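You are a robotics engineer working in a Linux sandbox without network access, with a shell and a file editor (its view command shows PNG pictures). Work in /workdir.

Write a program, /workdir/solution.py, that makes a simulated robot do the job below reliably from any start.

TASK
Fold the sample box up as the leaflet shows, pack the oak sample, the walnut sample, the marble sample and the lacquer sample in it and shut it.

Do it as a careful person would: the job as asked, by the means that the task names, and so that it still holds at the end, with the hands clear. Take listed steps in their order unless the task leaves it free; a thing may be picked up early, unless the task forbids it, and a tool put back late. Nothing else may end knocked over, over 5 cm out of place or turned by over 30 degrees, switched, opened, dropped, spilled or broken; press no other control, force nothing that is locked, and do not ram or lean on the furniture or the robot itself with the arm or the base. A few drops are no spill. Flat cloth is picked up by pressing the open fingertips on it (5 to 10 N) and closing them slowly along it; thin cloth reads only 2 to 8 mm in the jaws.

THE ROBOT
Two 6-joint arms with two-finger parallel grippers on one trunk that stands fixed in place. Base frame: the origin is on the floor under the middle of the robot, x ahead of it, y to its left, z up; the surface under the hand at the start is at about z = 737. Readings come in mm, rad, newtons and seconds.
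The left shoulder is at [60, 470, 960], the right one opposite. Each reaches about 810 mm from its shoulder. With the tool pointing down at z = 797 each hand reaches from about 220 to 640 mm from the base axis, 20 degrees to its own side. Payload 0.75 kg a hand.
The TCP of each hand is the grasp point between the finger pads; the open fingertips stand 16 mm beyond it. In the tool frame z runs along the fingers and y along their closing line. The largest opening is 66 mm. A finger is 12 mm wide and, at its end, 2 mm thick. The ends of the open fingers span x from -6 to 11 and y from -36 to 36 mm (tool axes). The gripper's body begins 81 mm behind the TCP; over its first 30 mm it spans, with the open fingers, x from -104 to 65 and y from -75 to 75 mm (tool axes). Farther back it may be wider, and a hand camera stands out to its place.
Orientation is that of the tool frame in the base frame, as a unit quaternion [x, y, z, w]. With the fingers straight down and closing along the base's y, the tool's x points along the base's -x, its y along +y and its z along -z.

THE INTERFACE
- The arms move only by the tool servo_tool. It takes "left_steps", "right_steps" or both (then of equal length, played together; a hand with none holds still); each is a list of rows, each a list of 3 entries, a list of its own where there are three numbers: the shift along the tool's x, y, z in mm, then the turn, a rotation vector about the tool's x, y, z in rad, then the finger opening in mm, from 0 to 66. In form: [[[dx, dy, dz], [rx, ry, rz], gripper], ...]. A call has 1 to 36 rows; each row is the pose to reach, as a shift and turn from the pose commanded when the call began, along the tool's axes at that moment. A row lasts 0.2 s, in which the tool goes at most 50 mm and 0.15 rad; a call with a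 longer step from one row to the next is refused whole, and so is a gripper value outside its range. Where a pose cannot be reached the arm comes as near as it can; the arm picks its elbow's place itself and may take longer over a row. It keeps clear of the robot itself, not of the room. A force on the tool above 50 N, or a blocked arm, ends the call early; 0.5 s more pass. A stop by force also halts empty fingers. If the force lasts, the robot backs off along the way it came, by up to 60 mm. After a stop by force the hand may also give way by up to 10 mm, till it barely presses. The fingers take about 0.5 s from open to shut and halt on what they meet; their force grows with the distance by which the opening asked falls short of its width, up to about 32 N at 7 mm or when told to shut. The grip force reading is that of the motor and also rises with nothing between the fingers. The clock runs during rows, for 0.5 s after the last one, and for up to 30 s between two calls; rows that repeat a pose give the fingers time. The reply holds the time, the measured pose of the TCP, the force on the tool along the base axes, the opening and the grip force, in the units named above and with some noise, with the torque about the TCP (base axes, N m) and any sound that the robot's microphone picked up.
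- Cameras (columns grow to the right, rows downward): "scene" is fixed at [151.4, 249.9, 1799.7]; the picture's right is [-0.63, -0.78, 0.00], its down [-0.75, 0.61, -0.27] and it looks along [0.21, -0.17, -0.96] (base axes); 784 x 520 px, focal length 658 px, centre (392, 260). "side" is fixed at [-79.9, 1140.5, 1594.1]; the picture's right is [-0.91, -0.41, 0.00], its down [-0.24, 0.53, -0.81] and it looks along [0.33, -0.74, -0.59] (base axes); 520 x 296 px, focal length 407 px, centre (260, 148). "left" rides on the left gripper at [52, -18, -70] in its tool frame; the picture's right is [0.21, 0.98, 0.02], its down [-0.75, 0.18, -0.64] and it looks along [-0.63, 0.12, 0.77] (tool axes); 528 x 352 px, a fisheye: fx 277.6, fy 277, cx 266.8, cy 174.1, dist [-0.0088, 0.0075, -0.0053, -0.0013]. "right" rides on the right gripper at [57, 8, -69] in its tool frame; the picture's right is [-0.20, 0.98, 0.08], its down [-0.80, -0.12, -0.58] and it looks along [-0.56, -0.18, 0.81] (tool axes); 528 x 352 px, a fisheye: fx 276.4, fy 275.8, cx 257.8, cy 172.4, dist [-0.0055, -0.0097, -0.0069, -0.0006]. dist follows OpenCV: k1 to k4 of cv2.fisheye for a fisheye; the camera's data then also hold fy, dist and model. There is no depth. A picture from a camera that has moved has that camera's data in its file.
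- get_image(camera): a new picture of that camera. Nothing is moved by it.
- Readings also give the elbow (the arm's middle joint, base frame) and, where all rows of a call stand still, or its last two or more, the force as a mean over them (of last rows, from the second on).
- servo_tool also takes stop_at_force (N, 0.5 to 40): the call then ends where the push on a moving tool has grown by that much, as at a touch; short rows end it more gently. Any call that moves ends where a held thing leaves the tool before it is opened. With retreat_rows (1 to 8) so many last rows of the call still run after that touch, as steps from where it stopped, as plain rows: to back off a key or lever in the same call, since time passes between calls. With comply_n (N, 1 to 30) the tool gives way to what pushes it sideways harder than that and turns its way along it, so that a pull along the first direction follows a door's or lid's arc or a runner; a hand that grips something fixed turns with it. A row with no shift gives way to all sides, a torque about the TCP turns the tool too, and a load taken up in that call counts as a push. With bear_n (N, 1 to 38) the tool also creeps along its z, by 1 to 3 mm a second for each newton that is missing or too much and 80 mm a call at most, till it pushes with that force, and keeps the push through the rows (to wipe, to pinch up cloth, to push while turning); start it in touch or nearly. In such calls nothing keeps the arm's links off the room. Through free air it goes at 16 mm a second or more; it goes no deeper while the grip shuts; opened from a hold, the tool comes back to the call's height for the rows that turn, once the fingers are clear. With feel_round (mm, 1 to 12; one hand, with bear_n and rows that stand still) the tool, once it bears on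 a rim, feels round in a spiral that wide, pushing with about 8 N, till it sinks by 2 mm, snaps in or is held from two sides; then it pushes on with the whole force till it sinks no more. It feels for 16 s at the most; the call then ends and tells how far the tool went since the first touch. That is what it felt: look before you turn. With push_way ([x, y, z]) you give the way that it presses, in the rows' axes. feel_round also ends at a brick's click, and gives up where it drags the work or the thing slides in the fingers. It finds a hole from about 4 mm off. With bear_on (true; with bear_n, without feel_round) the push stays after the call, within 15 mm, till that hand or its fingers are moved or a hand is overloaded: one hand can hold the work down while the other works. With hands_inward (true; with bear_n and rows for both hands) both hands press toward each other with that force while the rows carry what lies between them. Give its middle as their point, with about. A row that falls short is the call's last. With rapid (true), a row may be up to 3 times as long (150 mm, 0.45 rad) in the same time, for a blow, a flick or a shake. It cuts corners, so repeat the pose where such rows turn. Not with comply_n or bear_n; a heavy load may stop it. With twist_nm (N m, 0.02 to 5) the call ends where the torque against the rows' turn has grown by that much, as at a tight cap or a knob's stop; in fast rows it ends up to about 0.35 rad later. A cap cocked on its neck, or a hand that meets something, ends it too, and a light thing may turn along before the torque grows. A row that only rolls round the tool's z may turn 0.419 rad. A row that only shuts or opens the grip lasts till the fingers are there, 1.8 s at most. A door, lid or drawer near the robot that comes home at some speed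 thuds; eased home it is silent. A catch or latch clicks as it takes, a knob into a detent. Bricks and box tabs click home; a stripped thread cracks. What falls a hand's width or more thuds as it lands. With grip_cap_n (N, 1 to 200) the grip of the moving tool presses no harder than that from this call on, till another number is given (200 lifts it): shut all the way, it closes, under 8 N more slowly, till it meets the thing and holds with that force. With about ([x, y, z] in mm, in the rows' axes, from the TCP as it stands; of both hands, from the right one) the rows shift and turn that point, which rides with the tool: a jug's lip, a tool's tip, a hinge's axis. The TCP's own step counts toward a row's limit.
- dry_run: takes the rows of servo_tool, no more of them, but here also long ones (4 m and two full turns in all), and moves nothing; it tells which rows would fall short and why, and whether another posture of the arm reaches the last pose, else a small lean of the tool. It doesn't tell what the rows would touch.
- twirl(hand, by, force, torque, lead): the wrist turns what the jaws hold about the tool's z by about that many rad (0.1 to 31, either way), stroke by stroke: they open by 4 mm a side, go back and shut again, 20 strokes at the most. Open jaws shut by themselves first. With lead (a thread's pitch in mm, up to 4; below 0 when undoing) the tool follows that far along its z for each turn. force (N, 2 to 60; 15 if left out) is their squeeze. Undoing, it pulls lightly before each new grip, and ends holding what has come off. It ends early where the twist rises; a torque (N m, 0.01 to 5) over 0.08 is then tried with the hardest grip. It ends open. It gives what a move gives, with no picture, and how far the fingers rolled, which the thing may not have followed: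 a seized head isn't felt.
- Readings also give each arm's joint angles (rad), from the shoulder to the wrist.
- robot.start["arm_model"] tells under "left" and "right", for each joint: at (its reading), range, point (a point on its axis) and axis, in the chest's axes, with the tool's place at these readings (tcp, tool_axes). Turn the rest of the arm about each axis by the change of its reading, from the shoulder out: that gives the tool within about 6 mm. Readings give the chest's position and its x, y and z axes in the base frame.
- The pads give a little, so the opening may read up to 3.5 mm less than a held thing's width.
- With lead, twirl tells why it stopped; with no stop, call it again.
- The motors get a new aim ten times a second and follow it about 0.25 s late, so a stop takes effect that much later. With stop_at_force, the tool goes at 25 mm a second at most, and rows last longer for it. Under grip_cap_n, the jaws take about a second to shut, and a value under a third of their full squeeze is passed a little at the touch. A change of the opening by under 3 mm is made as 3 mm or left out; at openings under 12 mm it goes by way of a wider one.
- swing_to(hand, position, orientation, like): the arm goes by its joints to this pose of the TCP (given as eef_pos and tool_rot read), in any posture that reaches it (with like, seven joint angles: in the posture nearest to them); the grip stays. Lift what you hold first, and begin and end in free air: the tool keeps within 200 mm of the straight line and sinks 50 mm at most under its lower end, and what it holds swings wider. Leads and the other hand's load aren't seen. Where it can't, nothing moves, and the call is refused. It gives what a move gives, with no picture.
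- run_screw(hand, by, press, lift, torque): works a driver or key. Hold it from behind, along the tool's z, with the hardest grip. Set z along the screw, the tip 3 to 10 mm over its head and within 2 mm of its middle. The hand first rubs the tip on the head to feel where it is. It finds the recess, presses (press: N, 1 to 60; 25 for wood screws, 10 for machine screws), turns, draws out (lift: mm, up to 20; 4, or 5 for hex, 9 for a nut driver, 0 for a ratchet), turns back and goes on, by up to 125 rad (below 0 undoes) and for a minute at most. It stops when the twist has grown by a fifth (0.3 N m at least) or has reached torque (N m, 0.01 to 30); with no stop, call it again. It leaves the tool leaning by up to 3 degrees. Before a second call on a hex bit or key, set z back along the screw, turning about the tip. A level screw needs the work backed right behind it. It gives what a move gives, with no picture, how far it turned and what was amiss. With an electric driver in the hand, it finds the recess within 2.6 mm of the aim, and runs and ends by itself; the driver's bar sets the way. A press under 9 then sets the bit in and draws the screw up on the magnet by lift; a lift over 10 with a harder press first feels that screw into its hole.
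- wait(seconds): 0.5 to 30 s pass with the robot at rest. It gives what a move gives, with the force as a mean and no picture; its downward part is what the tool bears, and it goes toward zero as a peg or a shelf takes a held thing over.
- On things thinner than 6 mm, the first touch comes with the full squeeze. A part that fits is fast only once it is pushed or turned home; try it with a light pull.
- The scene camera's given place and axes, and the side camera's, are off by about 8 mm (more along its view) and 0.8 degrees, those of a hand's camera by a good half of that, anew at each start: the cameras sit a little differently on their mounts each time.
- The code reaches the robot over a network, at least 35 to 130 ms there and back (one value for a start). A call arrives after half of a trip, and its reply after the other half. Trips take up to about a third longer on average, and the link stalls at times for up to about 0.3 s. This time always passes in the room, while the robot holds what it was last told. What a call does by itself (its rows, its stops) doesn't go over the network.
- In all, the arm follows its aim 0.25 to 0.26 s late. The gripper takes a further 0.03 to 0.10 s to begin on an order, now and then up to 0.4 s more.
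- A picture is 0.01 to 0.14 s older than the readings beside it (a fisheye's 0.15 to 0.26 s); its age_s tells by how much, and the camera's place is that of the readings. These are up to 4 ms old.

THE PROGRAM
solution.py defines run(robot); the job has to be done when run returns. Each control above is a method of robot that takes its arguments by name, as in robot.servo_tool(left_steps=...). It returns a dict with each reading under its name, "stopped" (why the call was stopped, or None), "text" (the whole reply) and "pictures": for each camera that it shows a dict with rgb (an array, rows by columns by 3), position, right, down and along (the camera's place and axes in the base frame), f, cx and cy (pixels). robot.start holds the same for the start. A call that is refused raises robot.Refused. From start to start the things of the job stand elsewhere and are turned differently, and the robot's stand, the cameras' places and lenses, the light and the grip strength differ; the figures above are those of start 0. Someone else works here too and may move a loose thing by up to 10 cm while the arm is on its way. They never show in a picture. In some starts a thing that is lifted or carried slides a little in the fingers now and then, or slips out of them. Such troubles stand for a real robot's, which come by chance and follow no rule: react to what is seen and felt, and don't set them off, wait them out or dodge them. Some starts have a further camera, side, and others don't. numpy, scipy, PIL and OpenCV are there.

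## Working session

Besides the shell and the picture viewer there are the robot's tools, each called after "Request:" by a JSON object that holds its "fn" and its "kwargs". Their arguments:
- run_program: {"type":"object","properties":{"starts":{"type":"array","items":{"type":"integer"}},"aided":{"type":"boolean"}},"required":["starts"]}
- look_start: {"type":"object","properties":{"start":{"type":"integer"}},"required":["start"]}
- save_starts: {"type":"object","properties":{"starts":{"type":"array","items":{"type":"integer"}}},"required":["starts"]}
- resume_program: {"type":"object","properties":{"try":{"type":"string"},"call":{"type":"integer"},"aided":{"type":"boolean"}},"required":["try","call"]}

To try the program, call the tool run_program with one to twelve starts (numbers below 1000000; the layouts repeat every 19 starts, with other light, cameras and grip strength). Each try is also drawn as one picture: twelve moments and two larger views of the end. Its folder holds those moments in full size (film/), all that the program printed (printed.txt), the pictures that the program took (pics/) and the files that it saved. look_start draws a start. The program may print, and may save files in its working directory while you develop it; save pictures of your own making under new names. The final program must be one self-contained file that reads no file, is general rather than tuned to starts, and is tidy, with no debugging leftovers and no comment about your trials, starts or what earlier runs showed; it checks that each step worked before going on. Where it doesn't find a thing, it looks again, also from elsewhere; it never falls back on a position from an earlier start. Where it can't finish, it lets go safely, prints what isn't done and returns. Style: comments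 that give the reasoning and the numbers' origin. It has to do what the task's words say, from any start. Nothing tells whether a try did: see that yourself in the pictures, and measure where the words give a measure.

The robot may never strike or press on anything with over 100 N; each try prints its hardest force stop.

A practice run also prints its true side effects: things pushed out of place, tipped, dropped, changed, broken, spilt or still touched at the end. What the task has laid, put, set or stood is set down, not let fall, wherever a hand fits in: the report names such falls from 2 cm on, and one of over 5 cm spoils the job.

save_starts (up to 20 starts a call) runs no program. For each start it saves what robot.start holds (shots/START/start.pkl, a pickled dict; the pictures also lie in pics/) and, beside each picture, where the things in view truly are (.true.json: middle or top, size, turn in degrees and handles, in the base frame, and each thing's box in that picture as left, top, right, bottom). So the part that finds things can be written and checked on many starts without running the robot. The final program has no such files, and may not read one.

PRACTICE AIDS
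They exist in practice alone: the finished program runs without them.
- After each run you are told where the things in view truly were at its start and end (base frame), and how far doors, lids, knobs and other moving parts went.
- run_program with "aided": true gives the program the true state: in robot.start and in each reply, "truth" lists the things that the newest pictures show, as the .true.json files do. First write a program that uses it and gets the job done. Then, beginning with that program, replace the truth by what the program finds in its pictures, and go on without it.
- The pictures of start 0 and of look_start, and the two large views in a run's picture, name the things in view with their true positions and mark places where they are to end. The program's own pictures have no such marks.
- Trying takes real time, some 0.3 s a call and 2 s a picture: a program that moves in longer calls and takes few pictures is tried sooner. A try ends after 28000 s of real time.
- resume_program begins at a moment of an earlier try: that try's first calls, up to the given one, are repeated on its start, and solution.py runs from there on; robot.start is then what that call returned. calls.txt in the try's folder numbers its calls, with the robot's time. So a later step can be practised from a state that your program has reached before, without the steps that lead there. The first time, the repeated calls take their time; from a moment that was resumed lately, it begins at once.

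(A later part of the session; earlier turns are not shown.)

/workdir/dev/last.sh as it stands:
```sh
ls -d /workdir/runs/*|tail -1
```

```bash
cd /workdir && grep -E "goal|pushed|SETBACK|plan push|look|!!|tight" runs/102_start5/log.txt | cut -c1-125 | head -44
```

```text
#46 goal [406.   62.  745.5] 4
#99 plan push the blank left (0, 1) 25 25
#115   pushed [131. 131.] to [299. 107.] 21 lag 2,-1,1 push 0,0,0 w65.8 F9 err 83,53,1,17 
#121   look 1.00 [283. 155.] 33 err -1,3,1,0 
#121 goal [406.   62.  745.5] 4
#121 plan push the blank left (-30, 1) 29 29
#140   pushed [114. 280.] to [285.  44.] -9 lag -1,-1,-1 push 0,0,0 w65.6 F13 err 11,26,1,7 
#146   look 0.99 [286. 129.] 26 err -1,2,1,0 
#146 goal [406.   62.  745.5] 4
#146 plan push the blank left (-15, 1) 23 23
#162   pushed [105. 283.] to [286.  35.] -7 lag 0,0,0 push 0,0,0 w65.6 F9 err 12,30,1,6 
#168   look 0.99 [287.  99.] 21 err -1,3,1,1 
#168 goal [406.   62.  745.5] 4
#168 plan push the blank left (-30, 1) 29 29
#186   pushed [ 61. 336.] to [289.  25.] -22 lag -1,-1,3 push 0,0,0 w65.6 F13 err 2,28,1,11 
#192   look 1.00 [293.  75.] 11 err -2,2,1,1 
#192 goal [406.   62.  745.5] 4
#192 plan push the blank left (-30, 1) 34 34
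#206   pushed [  2. 336.] to [301.   4.] -19 lag 1,-1,2 push 0,0,0 w65.8 F11 err 14,73,1,23 
#211   look 1.00 [291.   3.] -12 err -2,3,1,0 
#211 goal [406.   62.  745.5] 4
#211 plan push the blank left (0, 1) 29 29
#218 !! servo_tool stopped in row 4 (left hand): the force on the tool passed its limit at 53 N (the readings are from after 
#218 SETBACK the left arm was stopped: stopped in row 4 (left hand): the force on the tool passed its limit at 53 N (the read
#226   look 0.99 [291.   3.] -12 err -2,3,1,0 
#226 goal [406.   62.  746.3] 4
#226 plan push the blank left (0, 1) 29 29
#234 !! servo_tool stopped in row 4 (left hand): the force on the tool passed its limit at 54 N (the readings are from after 
#234 SETBACK the left arm was stopped: stopped in row 4 (left hand): the force on the tool passed its limit at 54 N (the read
#242   look 1.00 [291.   3.] -12 err -2,2,1,0 
#242 goal [406.   62.  746.4] 4
#242 plan push the blank left (0, 1) 29 29
#249 !! servo_tool stopped in row 4 (left hand): the force on the tool passed its limit at 53 N (the readings are from after 
#249 SETBACK the left arm was stopped: stopped in row 4 (left hand): the force on the tool passed its limit at 53 N (the read
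#257   look 0.99 [291.   3.] -12 err -2,2,1,0 
#257 goal [406.   62.  746.4] 4
#257 plan push the blank left (0, 1) 29 29
#266 !! servo_tool stopped in row 4 (left hand): the force on the tool passed its limit at 52 N (the readings are from after 
#266 SETBACK the left arm was stopped: stopped in row 4 (left hand): the force on the tool passed its limit at 52 N (the read
#274   look 0.99 [290.   3.] -12 err -2,2,1,0 
#274 goal [406.   62.  746.5] 4
#274 plan push the blank left (0, 1) 29 29
#281 !! servo_tool stopped in row 4 (left hand): the force on the tool passed its limit at 51 N (the readings are from after 
#281 SETBACK the left arm was stopped: stopped in row 4 (left hand): the force on the tool passed its limit at 51 N (the read
```

```bash
cd /workdir && grep -E "pushed|SETBACK|plan push|look|tight" runs/102_start12/log.txt | cut -c1-110 | head -40; grep -E -B3 "SETBACK" runs/102_start10/log.txt | grep -v "!!" | cut -c1-110
```

```text
#70 SETBACK the walnut sample has moved
#77   look 0.99 [278. 241.] 43 err -1,-4,1,0 
#133 plan push the blank left (0, -1) 48 48
#145   pushed [ -88. -160.] to [349. 298.] 74 lag -1,-1,1 push 0,0,0 w65.9 F12 err -92,-22,1,-27 
#150   look 1.00 [333. 316.] 69 err -4,-4,2,-1 
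#150 plan push the blank left (-15, 1) 26 26
#170   pushed [133. 127.] to [349. 100.] 61 lag 1,-2,1 push 0,0,0 w65.9 F8 err 193,84,2,5 
#175   look 0.99 [343. 102.] 63 err -3,-3,2,-1 
#175 plan push the blank left (-30, -1) 26 26
#185   pushed [ -88. -160.] to [375. 144.] 81 lag -3,-2,8 push 0,0,0 w65.9 F5 err -36,1,2,-10 
#190   look 0.99 [359. 131.] 73 err -4,-1,1,0 
#190 plan push the blank left (30, 1) 21 21
#199   pushed [  87. -174.] to [353.  80.] 54 lag 1,0,1 push 0,0,0 w65.9 F14 err 47,-3,2,16 
#204   look 0.98 [341.  83.] 56 err -3,-2,2,-1 
#205 plan push the blank right (-15, -1) 21 21
#212 SETBACK the right arm was stopped: stopped in row 2 (right hand): the force on the tool passed its limit 
#221   look 0.98 [342.  84.] 56 err -3,-2,1,-1 
#222 plan push the blank right (-15, -1) 19 19
#227 SETBACK the right arm was stopped: stopped in row 2 (right hand): the force on the tool passed its limit 
#236   look 0.98 [344.  85.] 57 err -3,-2,1,0 
#236 plan push the blank left (-30, -1) 22 22
#249   pushed [ -88. -155.] to [363. 103.] 65 lag -3,-3,4 push 0,0,0 w65.9 F6 err -24,6,2,-7 
#254   look 0.98 [360. 101.] 64 err -4,-1,2,0 
#254 plan push the blank left (15, 1) 42 42
#264   pushed [ 138. -110.] to [356.  75.] 55 lag 2,-3,7 push 0,0,0 w65.9 F15 err 16,10,2,7 
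#269   look 0.95 [360.  77.] 56 err -3,-2,2,-1 
#269 plan push the blank left (-42, -1) 26 26
#277   pushed [ -88. -155.] to [380.  94.] 65 lag -2,-1,1 push 0,0,0 w65.9 F14 err -29,-4,1,-8 
#282   look 0.98 [373. 101.] 63 err -4,-3,1,-1 
#282 plan push the blank left (15, 1) 29 29
#291   pushed [ 138. -110.] to [366.  62.] 50 lag 1,0,2 push 0,0,0 w65.9 F16 err 37,1,1,10 
#296   look 0.99 [357.  64.] 52 err -4,-2,2,-1 
#296 SETBACK the blank does not get to its place
#301   look 0.99 [357.  63.] 52 err -4,-2,2,-1 
#301 SETBACK the blank does not get to its place
#306   look 0.98 [357.  63.] 52 err -4,-3,2,-1 
#306 SETBACK the blank does not get to its place
#124 goal [406.   46.  736.6] 12
#124 plan push the blank left (-15, 1) 5 5
#130 SETBACK the left arm was stopped: stopped in row 4 (left hand): the force on the tool passed its limit at
--
#160 goal [406.   46.  736.9] 12
#160 plan push the blank left (-30, 1) 6 6
#167 SETBACK the left arm was stopped: stopped in row 4 (left hand): the force on the tool passed its limit at
--
#175 goal [406.   46.  737.2] 12
#175 plan push the blank left (-30, 1) 6 6
#181 SETBACK the left arm was stopped: stopped in row 2 (left hand): the force on the tool passed its limit at
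--
#363 ===== 3 fold the right side t=681
#365 plan lift the right side left (60, 10, 1) 1 1
#371 SETBACK the left arm was stopped: stopped in row 5 (left hand): the force on the tool passed its limit at
```

```bash
cd /workdir && cat dev/tip.py; python3 dev/tip.py 211 219 runs/102_start5; sed -n 212,220p runs/102_start5/calls.txt | cut -c1-220; python3 dev/tip.py 124 141 runs/102_start5
```

```text
import subprocess
exec(open('/workdir/dev/load.py').read())
R=sys.argv[3] if sys.argv[3:] else subprocess.getoutput('dev/last.sh'); a0,a1=map(int,sys.argv[1:3])
d=np.loadtxt(R+'/joints.txt')
L=[f for f in sorted(glob.glob(R+'/look_*.pkz'))]; f=([x for x in L if int(x[-8:-4])<=a0] or L[:1])[-1]
b,_,true,_=load_look(f); k=true or b.blank
np.set_printoptions(precision=1)
for r in d[(d[:,0]>=a0)&(d[:,0]<=a1)]:
    a=b.rig.left if r[1]>0 else b.rig.right
    g,q,c=(k.to_box(a.forward(x)[0]) for x in(r[4:10],r[10:16],r[16:22]-r[37:43]))
    print(int(r[0]),a.name[0],'goal',g,'is',q-g,'cmd',c-g,'push',r[34:37])
212 l goal [-58.2 305.5  74.7] is [-0.1  0.6  0. ] cmd [0.6 0.6 3.5] push [0. 0. 0.]
213 l goal [-58.2 305.5  14.7] is [-0.9 -1.8  0.6] cmd [-4.8  1.  -5. ] push [0. 0. 0.]
214 l goal [-58.2 305.5  14.7] is [ 0.1  0.1 -0.7] cmd [-3.7  3.5 -5.4] push [0. 0. 0.]
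215 l goal [-58.2 305.5   4.7] is [-2.8  1.8 -0.8] cmd [-9.   5.5 -8.8] push [ -0.  -0. -12.]
216 l goal [-58.2 305.5   3.9] is [-2.5  1.6  0.1] cmd [-3.9  3.4 -4.9] push [0. 0. 0.]
217 l goal [-50.5 303.3   4.2] is [-10.1   3.7  -0.9] cmd [ 1.3  1.2 -3. ] push [0. 0. 0.]
219 l goal [-60.6 306.5   3.9] is [ 0.3  0.6 -1. ] cmd [ 2.4 -1.   4.5] push [0. 0. 0.]
212 354.1 s servo_tool
213 355.7 s servo_tool
214 356.5 s servo_tool
215 357.7 s servo_tool
216 358.5 s servo_tool
217 359.5 s servo_tool
218 360.8 s servo_tool
219 361.9 s servo_tool
220 363.9 s servo_tool
124 l goal [100.2 261.8  17.7] is [ 1.  -1.1  0.3] cmd [ 0.7 -1.3 -3.1] push [0. 0. 0.]
125 l goal [100.2 261.8  17.7] is [-0.9  0.6 -0.9] cmd [-5.4  3.2 -3.4] push [0. 0. 0.]
126 l goal [100.2 261.8  17.7] is [-0.2  0.   0.1] cmd [ 4.5 -3.4  3. ] push [0. 0. 0.]
127 l goal [100.2 261.8   7.7] is [ 1.  -0.  -1.6] cmd [ 1.3 -1.  -5.6] push [ -0.  -0. -12.]
128 l goal [100.2 261.8   6.2] is [ 1.  -0.2  0. ] cmd [ 0.1 -1.3 -3. ] push [0. 0. 0.]
129 l goal [ 97.4 254.3   6.5] is [ 1.9  3.7 -0.4] cmd [-1.1 -0.9 -2.3] push [0. 0. 0.]
130 l goal [111.7 237.1   8. ] is [ 0.2 -0.2 -0.6] cmd [-1.1 -0.2 -2.8] push [0. 0. 0.]
131 l goal [124.8 219.    8. ] is [ 0.  -0.5 -0.8] cmd [-1.3 -0.1 -3.2] push [0. 0. 0.]
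132 l goal [136.7 200.    8.2] is [ 0.2 -1.3 -1.6] cmd [-1.5 -0.  -3.6] push [0. 0. 0.]
133 l goal [147.3 180.3   8.7] is [-0.6 -1.5 -0.7] cmd [-1.7  0.1 -4.1] push [0. 0. 0.]
134 l goal [156.5 159.9   8.4] is [-0.5 -0.7 -0.7] cmd [-1.8  0.2 -4.6] push [0. 0. 0.]
135 l goal [164.4 139.    8.3] is [ 0.1 -0.7 -0.4] cmd [-2.   0.4 -5.1] push [0. 0. 0.]
136 l goal [170.8 117.5   8. ] is [-0.4 -0.3 -1.3] cmd [-2.2  0.6 -5.5] push [0. 0. 0.]
137 l goal [175.8  95.7   8.4] is [ 0.1 -0.9 -1.7] cmd [-2.3  0.8 -6.1] push [0. 0. 0.]
138 l goal [179.3  73.6   8.9] is [ 0.3 -0.2 -1.8] cmd [-2.5  1.  -6.6] push [0. 0. 0.]
139 l goal [181.3  51.3   9.1] is [-0.1 -1.2 -1. ] cmd [-2.6  1.2 -7.1] push [0. 0. 0.]
140 l goal [181.9  28.9   8.7] is [-1.  -0.5 -0.6] cmd [-2.7  1.4 -7.6] push [0. 0. 0.]
141 l goal [181.9  28.9  78.7] is [-1.2 -1.1 -1.8] cmd [ 0.9 -4.5  9.9] push [0. 0. 0.]
```

View /workdir/runs/102_start5/film.png

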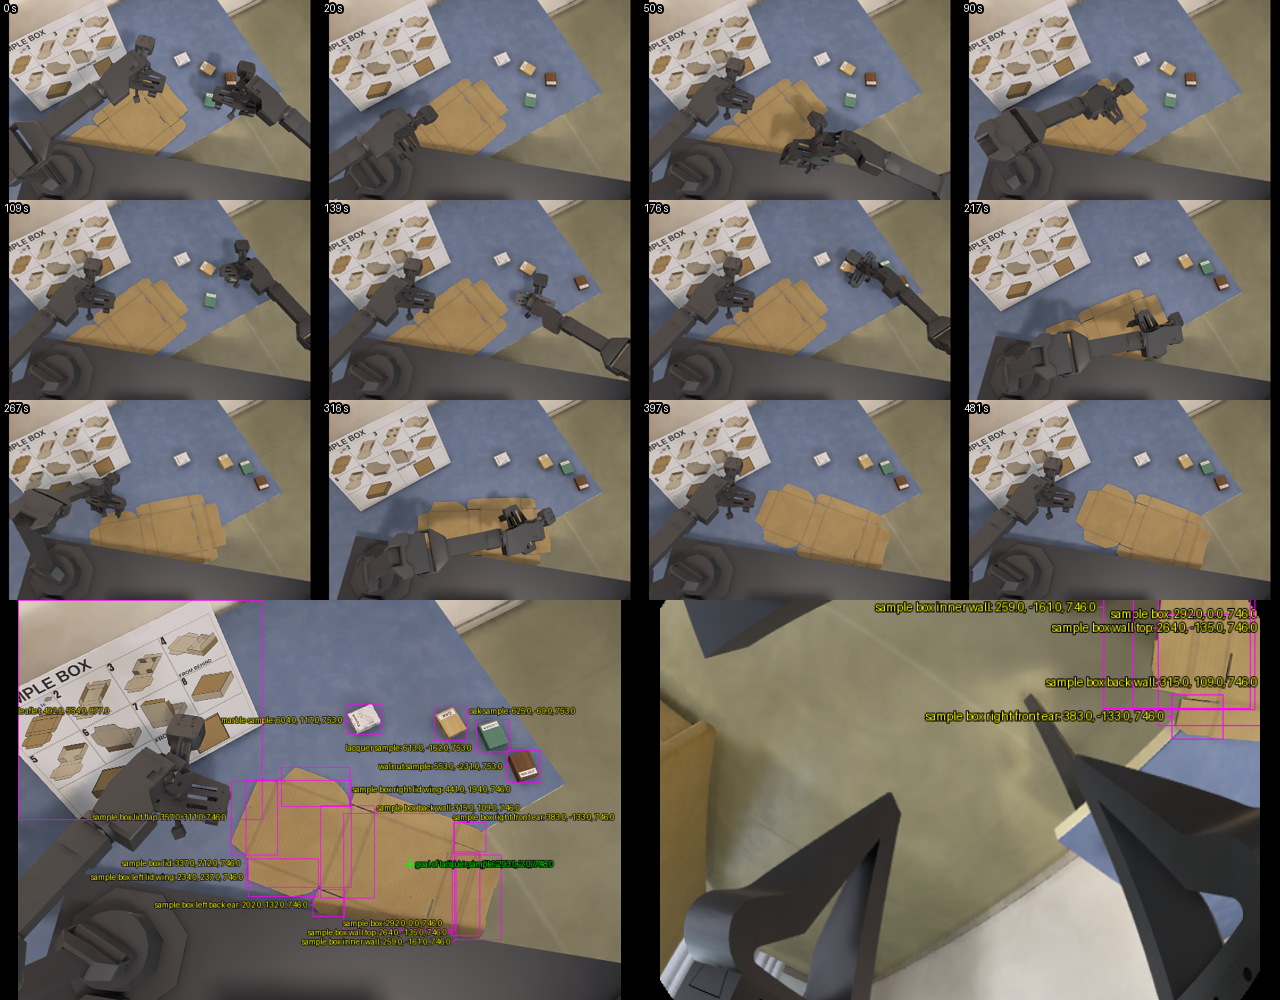

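```bash
cd /workdir; grep -l -E "plan (drag|slide)" runs/*/log.txt | tr '\n' ' '; for r in 052_start1 053_start1 053_start14 054_start1 054_start14; do echo $r; grep -E "drag|slid|goal|look" runs/$r/log.txt | head -7 | cut -c1-130; done
```

```text
runs/053_start1/log.txt runs/054_start1/log.txt runs/054_start14/log.txt 052_start1
#37 ===== 1 slide the blank within reach t=74
#37 goal [390.   70.  736.8] 0
053_start1
#38 ===== 1 slide the blank within reach t=82
#38 goal [390.   70.  738.1] 0
#84 plan slide the box left ((0, 50, 2), 90, 0, 1, 66.0) 48 48
#93   look 242 252  [389.  90.] -10 err -3.3,3.0,1.3,0.2 
#93 plan slide the box left ((0, 50, 2), 135, 0, -1, 66.0) 48 48
#103   look 217 255  [390.  85.] -10 err -2.4,2.5,1.5,0.3 
#103 plan slide the box left ((0, 50, 2), 135, 0, -1, 66.0) 48 48
053_start14
#38 ===== 1 slide the blank within reach t=77
#38 goal [390.   70.  736.8] 0
054_start1
#38 ===== 1 slide the blank within reach t=82
#38 goal [390.   70.  736.9] 0
#63   look 228 238  [371. 131.] -11 err -2.3,1.5,-0.1,0.8 
#63 goal [390.   70.  736.9] 0
#94   look 240 243  [371. 131.] -11 err -2.3,1.8,-0.1,0.8 
#94 goal [390.   70.  736.9] 0
#134 plan slide the box left (((84, 110, 2), 90, 50), 0, 1) 48 48
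054_start14
#38 ===== 1 slide the blank within reach t=78
#38 goal [390.   70.  736.4] 0
#109 plan slide the box left (((84, 110, 2), 90, 50), 0, 1) 48 48
#117   slid lag 0,-1,-1 push -3,-7,-9 w50.8 err 22.8,114.1,-0.6,11.4 
#122   look 90 304 LOST [392.  85.] -4 err 2.1,-44.2,-0.6,0.1 
#127   look 261 262  [396. 131.] -4 err 3.4,2.1,-0.5,0.2 
#127 goal [390.   70.  736.5] 0
```

```bash
cd /workdir && cat src/f_pack.py
```

```text
# ---------------------------------------------------------------- making room and packing

# Where the box is worked on: first well within the left hand's reach, then within the
# right's (about 590 mm from a shoulder at this height). `borne` are the points of the box
# frame that need the table under them there: where fingers press and where samples lie.
Place = namedtuple("Place", "x y yaw borne")
LEFT_PLACE = Place(406, 70, 0, mirrored([(40, -60), (95, 0), (95, 60), (10, 200)]))
RIGHT_PLACE = Place(392, -35, 0, mirrored([(10, -140), (60, -60), (60, 87), (10, 300)]))
# The middle of the blank's area, and the area's mean distance from there.
DRAG_MIDDLE, DRAG_RADIUS = vec(0, 68, 0), 160


def take_stock(bench):
    """Find the blank, the table, the leaflet's stand and the samples."""
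    for arm in bench.rig.arms:
        bench.rest(arm)
    views = [bench.picture()] + [bench.view_from(arm, vec(330, 250 * arm.side, 1170),
                                                 vec(420, 150 * arm.side, TABLE_Z)) for arm in bench.rig.arms]
    for view in views:
        view.learn_colours(WORK_AREA.at_height(TABLE_Z))
    search_blank(views, bench.blank, range(-180, 180, 4))
    # Views from different heights and rolls tell the joints' errors apart.
    views = bench.survey([(250, 330, 0), (70, 380, -80), (-100, 330, -130),
                          (-280, 380, 0), (-100, 300, 80), (70, 280, 130)])
    scene = bench.picture()
    if place_fixed_camera(scene, bench.blank):
        bench.scene_camera = scene.p, scene.R
        scene.develop()
        views.append(scene)
    bench.table = Table(views, bench.blank)
    bench.rig.obstacles = bench.table.obstacles
    found = spot_samples(views, bench.table, bench.blank, SAMPLE_AREA)
    bench.samples = name_samples(found, list(SAMPLE_COLOURS))
    for name in SAMPLE_COLOURS:
        if name not in bench.samples:
            search_sample(bench, name)


def search_sample(bench, name):
    """Look over the whole table for a sample, with more cameras each time."""
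    views = []
    for arm, y in ((None, 0), (bench.rig.right, -300), (bench.rig.right, -50),
                   (bench.rig.left, 100), (bench.rig.left, 400)):
        for idle in bench.rig.arms:
            if idle is not arm:
                bench.rest(idle)
        views.append(bench.view_from(arm, vec(430, y, 1130), vec(430, y, TABLE_Z)) if arm else bench.picture())
        found = name_samples(spot_samples(views, bench.table, bench.blank, SAMPLE_AREA),
                             [other for other in SAMPLE_COLOURS if other not in bench.packed])
        if name in found:
            bench.samples.update(found)
            return
    raise Setback(f"the {name} sample was not found")


def respot(bench, name, view):
    """Update a sample from a close view; tells how far it lay from where it was thought."""
    old = bench.samples[name].p
    found = spot_samples([view], bench.table, bench.blank, Grid(old[:2] - 75, old[:2] + 76, 1.5))
    found = [sample for sample in found if norm(sample.p - old) < 35]
    if not found:
        DEV.log("respot failed", name, found)  # DEV
        return np.inf
    bench.samples[name] = found[0]
    DEV.sample(name, found[0], old)  # DEV
    return norm(found[0].p - old)


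def sight_sample(bench, name):
    """See exactly where a sample lies now, since it may have been moved."""
    for _ in range(2):
        place = bench.samples[name].p
        arm = min(bench.rig.arms, key=lambda arm: norm(arm.shoulder - place))
        bench.release()
        bench.rest(bench.rig.other(arm))
        if respot(bench, name, bench.view_from(arm, place + UP * 230, place)) < np.inf:
            return
        search_sample(bench, name)
    raise Setback(f"the {name} sample was not recognised from close by")


def working_place(bench, wanted):
    """The blank as near to a wanted place as the table and the leaflet's stand allow."""
    table, z = bench.table, bench.blank.place[2]
    flat = Blank((0, 0, 0), 0).rim()[0]
    borne = np.pad(wanted.borne, [(0, 0), (0, 1)])
    changes = sorted(product(range(-16, 81, 8), range(-24, 161, 8), range(-12, 45, 4)),
                     key=lambda change: norm(vec(*change) * [1.3 if change[0] > 0 else 3, 1, 2.5]))
    for change in changes:
        x, y, yaw = np.add(wanted[:3], change)
        blank = Blank((x, y, z), yaw)
        if (table.read(table.inside, blank.to_base(borne)).min() >= 8
                and table.read(table.from_stand, blank.to_base(flat)).min() >= 25):
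            return blank
    raise GiveUp("the table has no room for the blank within reach of both hands")


def distance_map(mask):
    return WORK_AREA.cell * ndimage.distance_transform_edt(mask == 0)


def pushes(bench, goal):
    """Pushes on the blank's edge, those that bring it nearest to `goal` first.

    A thing that drags on the table goes along the push and turns by the push's moment
    about its middle. Each push is a rim point's index and the blank's places on its way.
    """
    blank, table = bench.blank, bench.table
    rim, outward, _ = blank.rim()
    outline, samples = blank.to_box(rim[::3]), sample_balls(bench.samples.values())
    beside = table.read(distance_map(filled(WORK_AREA.uv(rim), WORK_AREA.shape)), rim + 14 * outward)
    straight = norm(sum(np.roll(outward, k, axis=0) for k in (-1, 0, 1))) > 2.9

    def room(place):
        points = place.to_base(outline)
        return min(table.read(table.from_stand, points).min(), gap(np.pad(points, [(0, 0), (0, 1)]), samples),
                   table.read(table.inside, place.to_base(DRAG_MIDDLE)) - 70)

    def astray(place):
        # The edge toward the robot is the hardest to get at, so x counts most.
        off = (goal.to_base(DRAG_MIDDLE) - place.to_base(DRAG_MIDDLE)) * [2.5, 1, 0]
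        return np.hypot(norm(off), np.radians(wrap(goal.yaw - place.yaw)) * DRAG_RADIUS)

    def finger_room(place, index):
        tip = place.to_base(RIM[index] + 8 * RIM_NORMAL[index])
        return min(table.read(table.inside, tip) - 8, tip[0] - PLATFORM_X - 30)

    found, least_room = [], min(room(blank), 6)
    for index in np.flatnonzero((rim[:, 2] < blank.place[2] + CARD) & straight & (beside > 9))[::3]:
        for slant in (0, 18, -18, 35, -35):  # within what the pad's friction holds
            force = -rot_z(slant) @ RIM_NORMAL[index]
            motion = force + np.cross(RIM[index] - DRAG_MIDDLE, force) * UP / DRAG_RADIUS
            places, step = [blank], motion / norm(motion) * np.clip(astray(blank) / 12, 3, 15)
            while len(places) < 16 and finger_room(blank, index) > 0:
                place = places[-1].slid(step * [1, 1, 0], np.degrees(step[2] / DRAG_RADIUS), DRAG_MIDDLE)
                if astray(place) > astray(places[-1]) or finger_room(place, index) < 0 or room(place) < least_room:
                    break
                places.append(place)
            gain = astray(blank) - astray(places[-1])
            if gain > 2:
                found.append((gain * (1 - abs(slant) / 300), index, places))
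    return [entry[1:] for entry in sorted(found, key=lambda entry: -entry[0])]


def push_blank(bench, goal):
    """Push the blank toward `goal` with the pad of a finger that slides on the table.

    Pressing on it would not do: the fingers grip card no better than the table does.
    Tells whether any useful push was within reach.
    """
    rig = bench.rig
    for index, places in pushes(bench, goal):
        def make(lean, flip):
            def at(place, off, z):
                point = RIM[index] * [1, 1, 0] + RIM_NORMAL[index] * off + UP * z
                return place.touch(point, bearing(RIM_NORMAL[index]), lean, -8, flip, OPEN, 1)

            return [at(places[0], 8, 10), at(places[0], 8, 0), *[at(place, 0, 0) for place in places]]

        ways = [way for arm in rig.arms for way in rig.ways(
            arm, make, product((0, 15, -15, 30, -30, 42, -42), FLIPS), lambda lean, flip: 0.3 * abs(lean),
            bench.things() - [0, 0, 0, 8])]
        if ways:
            way = bench.alone("push the blank", ways)
            bench.reach(way, UP * 60)
            bench.skim(way.arm, way.poses[1:])
            DEV.state(bench, f"pushed {RIM[index][:2].round()} to {places[-1].place[:2].round()} {places[-1].yaw:.0f}", way.arm)  # DEV
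            bench.leave(way.arm, UP * 70)
            bench.blank.place, bench.blank.yaw = places[-1].place, places[-1].yaw
            bench.look(way.arm, 70)
            return True
    return False


def slide_box(bench, wanted, leeway):
    """Bring the box to a working place, unless it is within `leeway` mm of it."""
    blank, goal = bench.blank, working_place(bench, wanted)

    def astray():
        return max(norm(goal.place - blank.place), 3 * abs(wrap(goal.yaw - blank.yaw)))

    for count in range(10):
        if astray() < (8 + count if count else leeway):
            break
        DEV.log("goal", goal.place, goal.yaw)  # DEV
        clear_samples(bench, [blank, goal, working_place(bench, RIGHT_PLACE)])
        if not push_blank(bench, goal):
            break
    if astray() > 30:
        raise Setback("the blank does not get to its place")


def clear_samples(bench, places):
    """Put aside the samples that lie where the blank will pass or the hands will work."""
    grid = WORK_AREA
    rims = [place.folded(bench.blank.angle).rim()[0] for place in places]
    swept = sum(filled(grid.uv(rim), grid.shape) for ends in zip(rims, rims[1:]) for rim in np.linspace(*ends, 12))
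    # The hand that rolls the front wall up starts low in front of it.
    front = places[-1].to_base([(x, y, 0) for x, y in mirrored([(30, -300), (45, -180)])])
    cv2.fillConvexPoly(swept, grid.uv(front).astype(np.int32), 1)
    free = distance_map(swept)
    for name in sorted(bench.samples, key=lambda name: bench.samples[name].p[1]):
        if bench.table.read(free, sample_balls([bench.samples[name]])).min() < (12 if name in bench.put_aside else 26):
            sight_sample(bench, name)
            # The raised lid will be in the left hand's way, so the right hand's places go first.
            bring(bench, name, lambda: (spare_places(bench, name, free, [bench.rig.right])
                                        or spare_places(bench, name, free, [bench.rig.left])))
            bench.put_aside.add(name)


def spare_places(bench, name, free, arms):
    """Places for a sample that all `arms` reach, the handiest first; `free` maps the room there is."""
    table, sample = bench.table, bench.samples[name]
    others = sample_balls([other for other in bench.samples.values() if other is not sample])
    places = []
    for p in WORK_AREA.at_height(table.z)[::2, ::2][((free > 42) & (table.inside > 36)
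                                                     & (table.from_stand > 65))[::2, ::2]]:
        far = max(norm((arm.shoulder - p)[:2]) for arm in arms)
        if p[0] > PLATFORM_X + 60 and 250 < far < 695:
            # Lengthwise toward the shoulder, a leaning hand can take it from farther off.
            place = sample._replace(p=p, yaw=bearing(sum(arm.shoulder - p for arm in arms)) + 90)
            jaws = np.column_stack([sample_points(place, [(-36, 0, 5), (36, 0, 5)]), (12, 12)])
            room = min(gap(np.vstack([sample_balls([place]), jaws]), others),
                       table.read(free, sample_balls([place])).min() - 24)
            if room > 8:
                places.append((0.1 * norm(p - sample.p) + 0.5 * max(far - 560, 0)
                               + 0.3 * max(p[1], 0) - min(room, 16), place))
    return [place for _, place in sorted(places, key=lambda entry: entry[0])[:120:4]]


def carry_ways(bench, name, goal):
    """Ways to take a sample by its long sides and to put it down at `goal`."""
    blank, start, walls = bench.blank, bench.samples[name], bench.blank.balls()
    others = [other for other in (*bench.samples.values(), *bench.packed.values()) if other is not start]

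    def make(lean, tilt, flip, half_turns):
        def at(p, part, width):
            yaw = start.yaw + part * (wrap(2 * (goal.yaw - start.yaw)) / 2 + 180 * half_turns)
            return Blank(p, yaw).touch(UP * (2 + OPEN / 2 * np.radians(abs(tilt))), 0, lean, tilt, flip, width)

        return [at(start.p + UP * 35, 0, OPEN), at(start.p, 0, OPEN),
                *[at(p, part, start.size[0]) for p, part in zip(places, parts)], at(goal.p, 1, start.size[0] + 6)]

    # It goes straight or else round the raised lid, and is turned on the last stretch.
    behind = min(blank.to_box(start.p)[1], 330)
    for detour in [[]] + [blank.to_base([(x, behind, 0), (x, 40, 0)]) for x in (-165, 165) if behind > 60]:
        corners = [start.p, *detour, goal.p]
        stretches = [np.linspace(a, b, int(norm(b - a) / 30) + 4) for a, b in zip(corners, corners[1:])]
        places = np.vstack(stretches)
        parts = np.r_[np.zeros(len(places) - len(stretches[-1])), np.linspace(0, 1, len(stretches[-1]))]
        # It is carried low, just over the other samples, and higher only to clear the walls.
        near_wall = cdist(places[:, :2], walls[walls[:, 2] < start.p[2] + 55, :2]).min(axis=1, initial=np.inf) < 70
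        places[:, 2] = start.p[2] + np.where(near_wall, 62, 30)
        if gap(np.column_stack([places + UP * 42, np.full(len(places), 45)]), walls) > 0:
            ways = [way for arm in bench.rig.arms for way in bench.rig.ways(
                arm, make, product((0, 12, -12, 24, -24, 36, -36), (0, 10, -10), FLIPS, (0, 1, -1)),
                lambda lean, tilt, flip, half_turns: 0.25 * abs(lean) + 1.5 * abs(tilt) + 2 * abs(half_turns),
                np.vstack([walls, sample_balls(others)]) - [0, 0, 0, 6])]
            if ways:
                return ways
    return []


def carry(bench, name, goal, ways):
    rig = bench.rig
    way = bench.alone(f"carry the {name} sample", ways)
    arm = way.arm
    bench.reach(way, UP * 30)
    if respot(bench, name, bench.picture(arm)) > 15:
        raise Setback(f"the {name} sample has moved")
    ways = [other for other in carry_ways(bench, name, goal)
            if other.arm is arm and abs(other.q - way.q).max() < 0.5]
    _, down, *carried, put = rig.best(ways, f"take the {name} sample").poses
    rig.move(arm, [shifted(down, UP * 26)], step=15)
    rig.settle(arm)
    rig.move(arm, [down], step=6, dwell=1, touching=True)
    DEV.state(bench, "down", arm)  # DEV
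    if arm.pose.p[2] > down.p[2] + 8:
        raise Setback(f"a finger came down on the {name} sample")
    rig.move(arm, [opened(down, 0)], dwell=4, touching=True, grip_cap_n=200)
    put = shifted(put, put.R[:, 0] * ((arm.pose.p - down.p) @ down.R[:, 0]))
    DEV.state(bench, "gripped", arm)  # DEV
    width = arm.width
    if not 38 < width < 56:
        raise Setback(f"the {name} sample was not gripped")
    try:
        for stretch in (carried[:1], carried[1:], carried[-1:], [put]):
            rig.move(arm, [opened(pose, 0) for pose in stretch], step=12, touching=stretch[0] is put)
            if arm.width < width - 10:
                raise Setback(f"the {name} sample slipped out of the fingers")
    except Setback:
        if arm.width >= width - 10:  # still held, so it goes back to where it lay
            rig.move(arm, [opened(carried[0]._replace(p=vec(*carried[0].p[:2], arm.goal.p[2])), 0),
                           opened(down, 0)], step=12, touching=True)
        raise
    DEV.state(bench, "put", arm)  # DEV
    rig.move(arm, [opened(put, width + 9)], dwell=3, touching=True)
    bench.samples[name] = goal
    bench.leave(arm, UP * 65)
    DEV.sample(name, goal, goal.p)  # DEV


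def carry_to_any(bench, name, goals):
    """Carry a sample to the first goal that a hand can take it to; tells whether there was one."""
    for goal in goals:
        ways = carry_ways(bench, name, goal)
        if ways:
            carry(bench, name, goal, ways)
            return True
    return False


def bring(bench, name, goals):
    """Carry a sample to one of `goals()`.

    If no hand can, it is put where the nearer hand gets a better hold of it, and if that
    does not help, it is passed to the other hand.
    """
    free = distance_map(filled(WORK_AREA.uv(bench.blank.rim()[0]), WORK_AREA.shape))
    near, far = sorted(bench.rig.arms, key=lambda arm: norm(arm.shoulder - bench.samples[name].p))
    for arms in ([near], [near, far], [far], []):
        if carry_to_any(bench, name, goals()):
            return
        if arms and not carry_to_any(bench, name, spare_places(bench, name, free, arms)) and arms == [near]:
            turn_sample(bench, name, near)
        sight_sample(bench, name)
    raise Setback(f"no hand can carry the {name} sample")


def turn_sample(bench, name, arm):
    """Turn a sample that lies too far off to be gripped.

    A hand reaches far only if it leans, which it can do along the sample's length. So
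    the sample's near corner is pushed round till its end points at the shoulder.
    """
    rig, sample = bench.rig, bench.samples[name]
    corner = np.sign((arm.shoulder - sample.p) @ rot_z(sample.yaw))

    def make(lean, flip):
        return [Blank(sample.p, sample.yaw).touch(corner * (17, y, z), 90, lean, 0, flip, 0)
                for y, z in ((48, 30), (48, 5), (0, 5))]

    others = sample_balls([other for other in bench.samples.values() if other is not sample])
    way = bench.alone(f"turn the {name} sample", rig.ways(
        arm, make, product((0, 20, -20, 35, -35, 50, -50), FLIPS), lambda lean, flip: 0.2 * abs(lean),
        np.vstack([bench.blank.balls(), others - [0, 0, 0, 8]])))
    bench.reach(way, UP * 30)
    rig.move(arm, way.poses[1:], step=6, touching=True)
    bench.samples[name] = sample._replace(yaw=sample.yaw - 55 * corner[0] * corner[1])
    bench.leave(arm, UP * 60)


def pack(bench, name):
    """Put a sample on the box's floor, clear of where the flap and the wings come down."""
    blank = bench.blank
    sight_sample(bench, name)

    def slots():
        places = [blank.to_base((x, y, CARD)) for y in (37, -36) for x in (33, -33)]
        return [bench.samples[name]._replace(p=p, yaw=blank.yaw) for p in places
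                if all(norm(p - other.p) > 50 for other in bench.packed.values())]

    bring(bench, name, slots)
    bench.packed[name] = bench.samples.pop(name)
    DEV.before(bench, [bench.view_from(bench.rig.right, blank.to_base((0, -20, 230)), blank.place)])  # DEV
```

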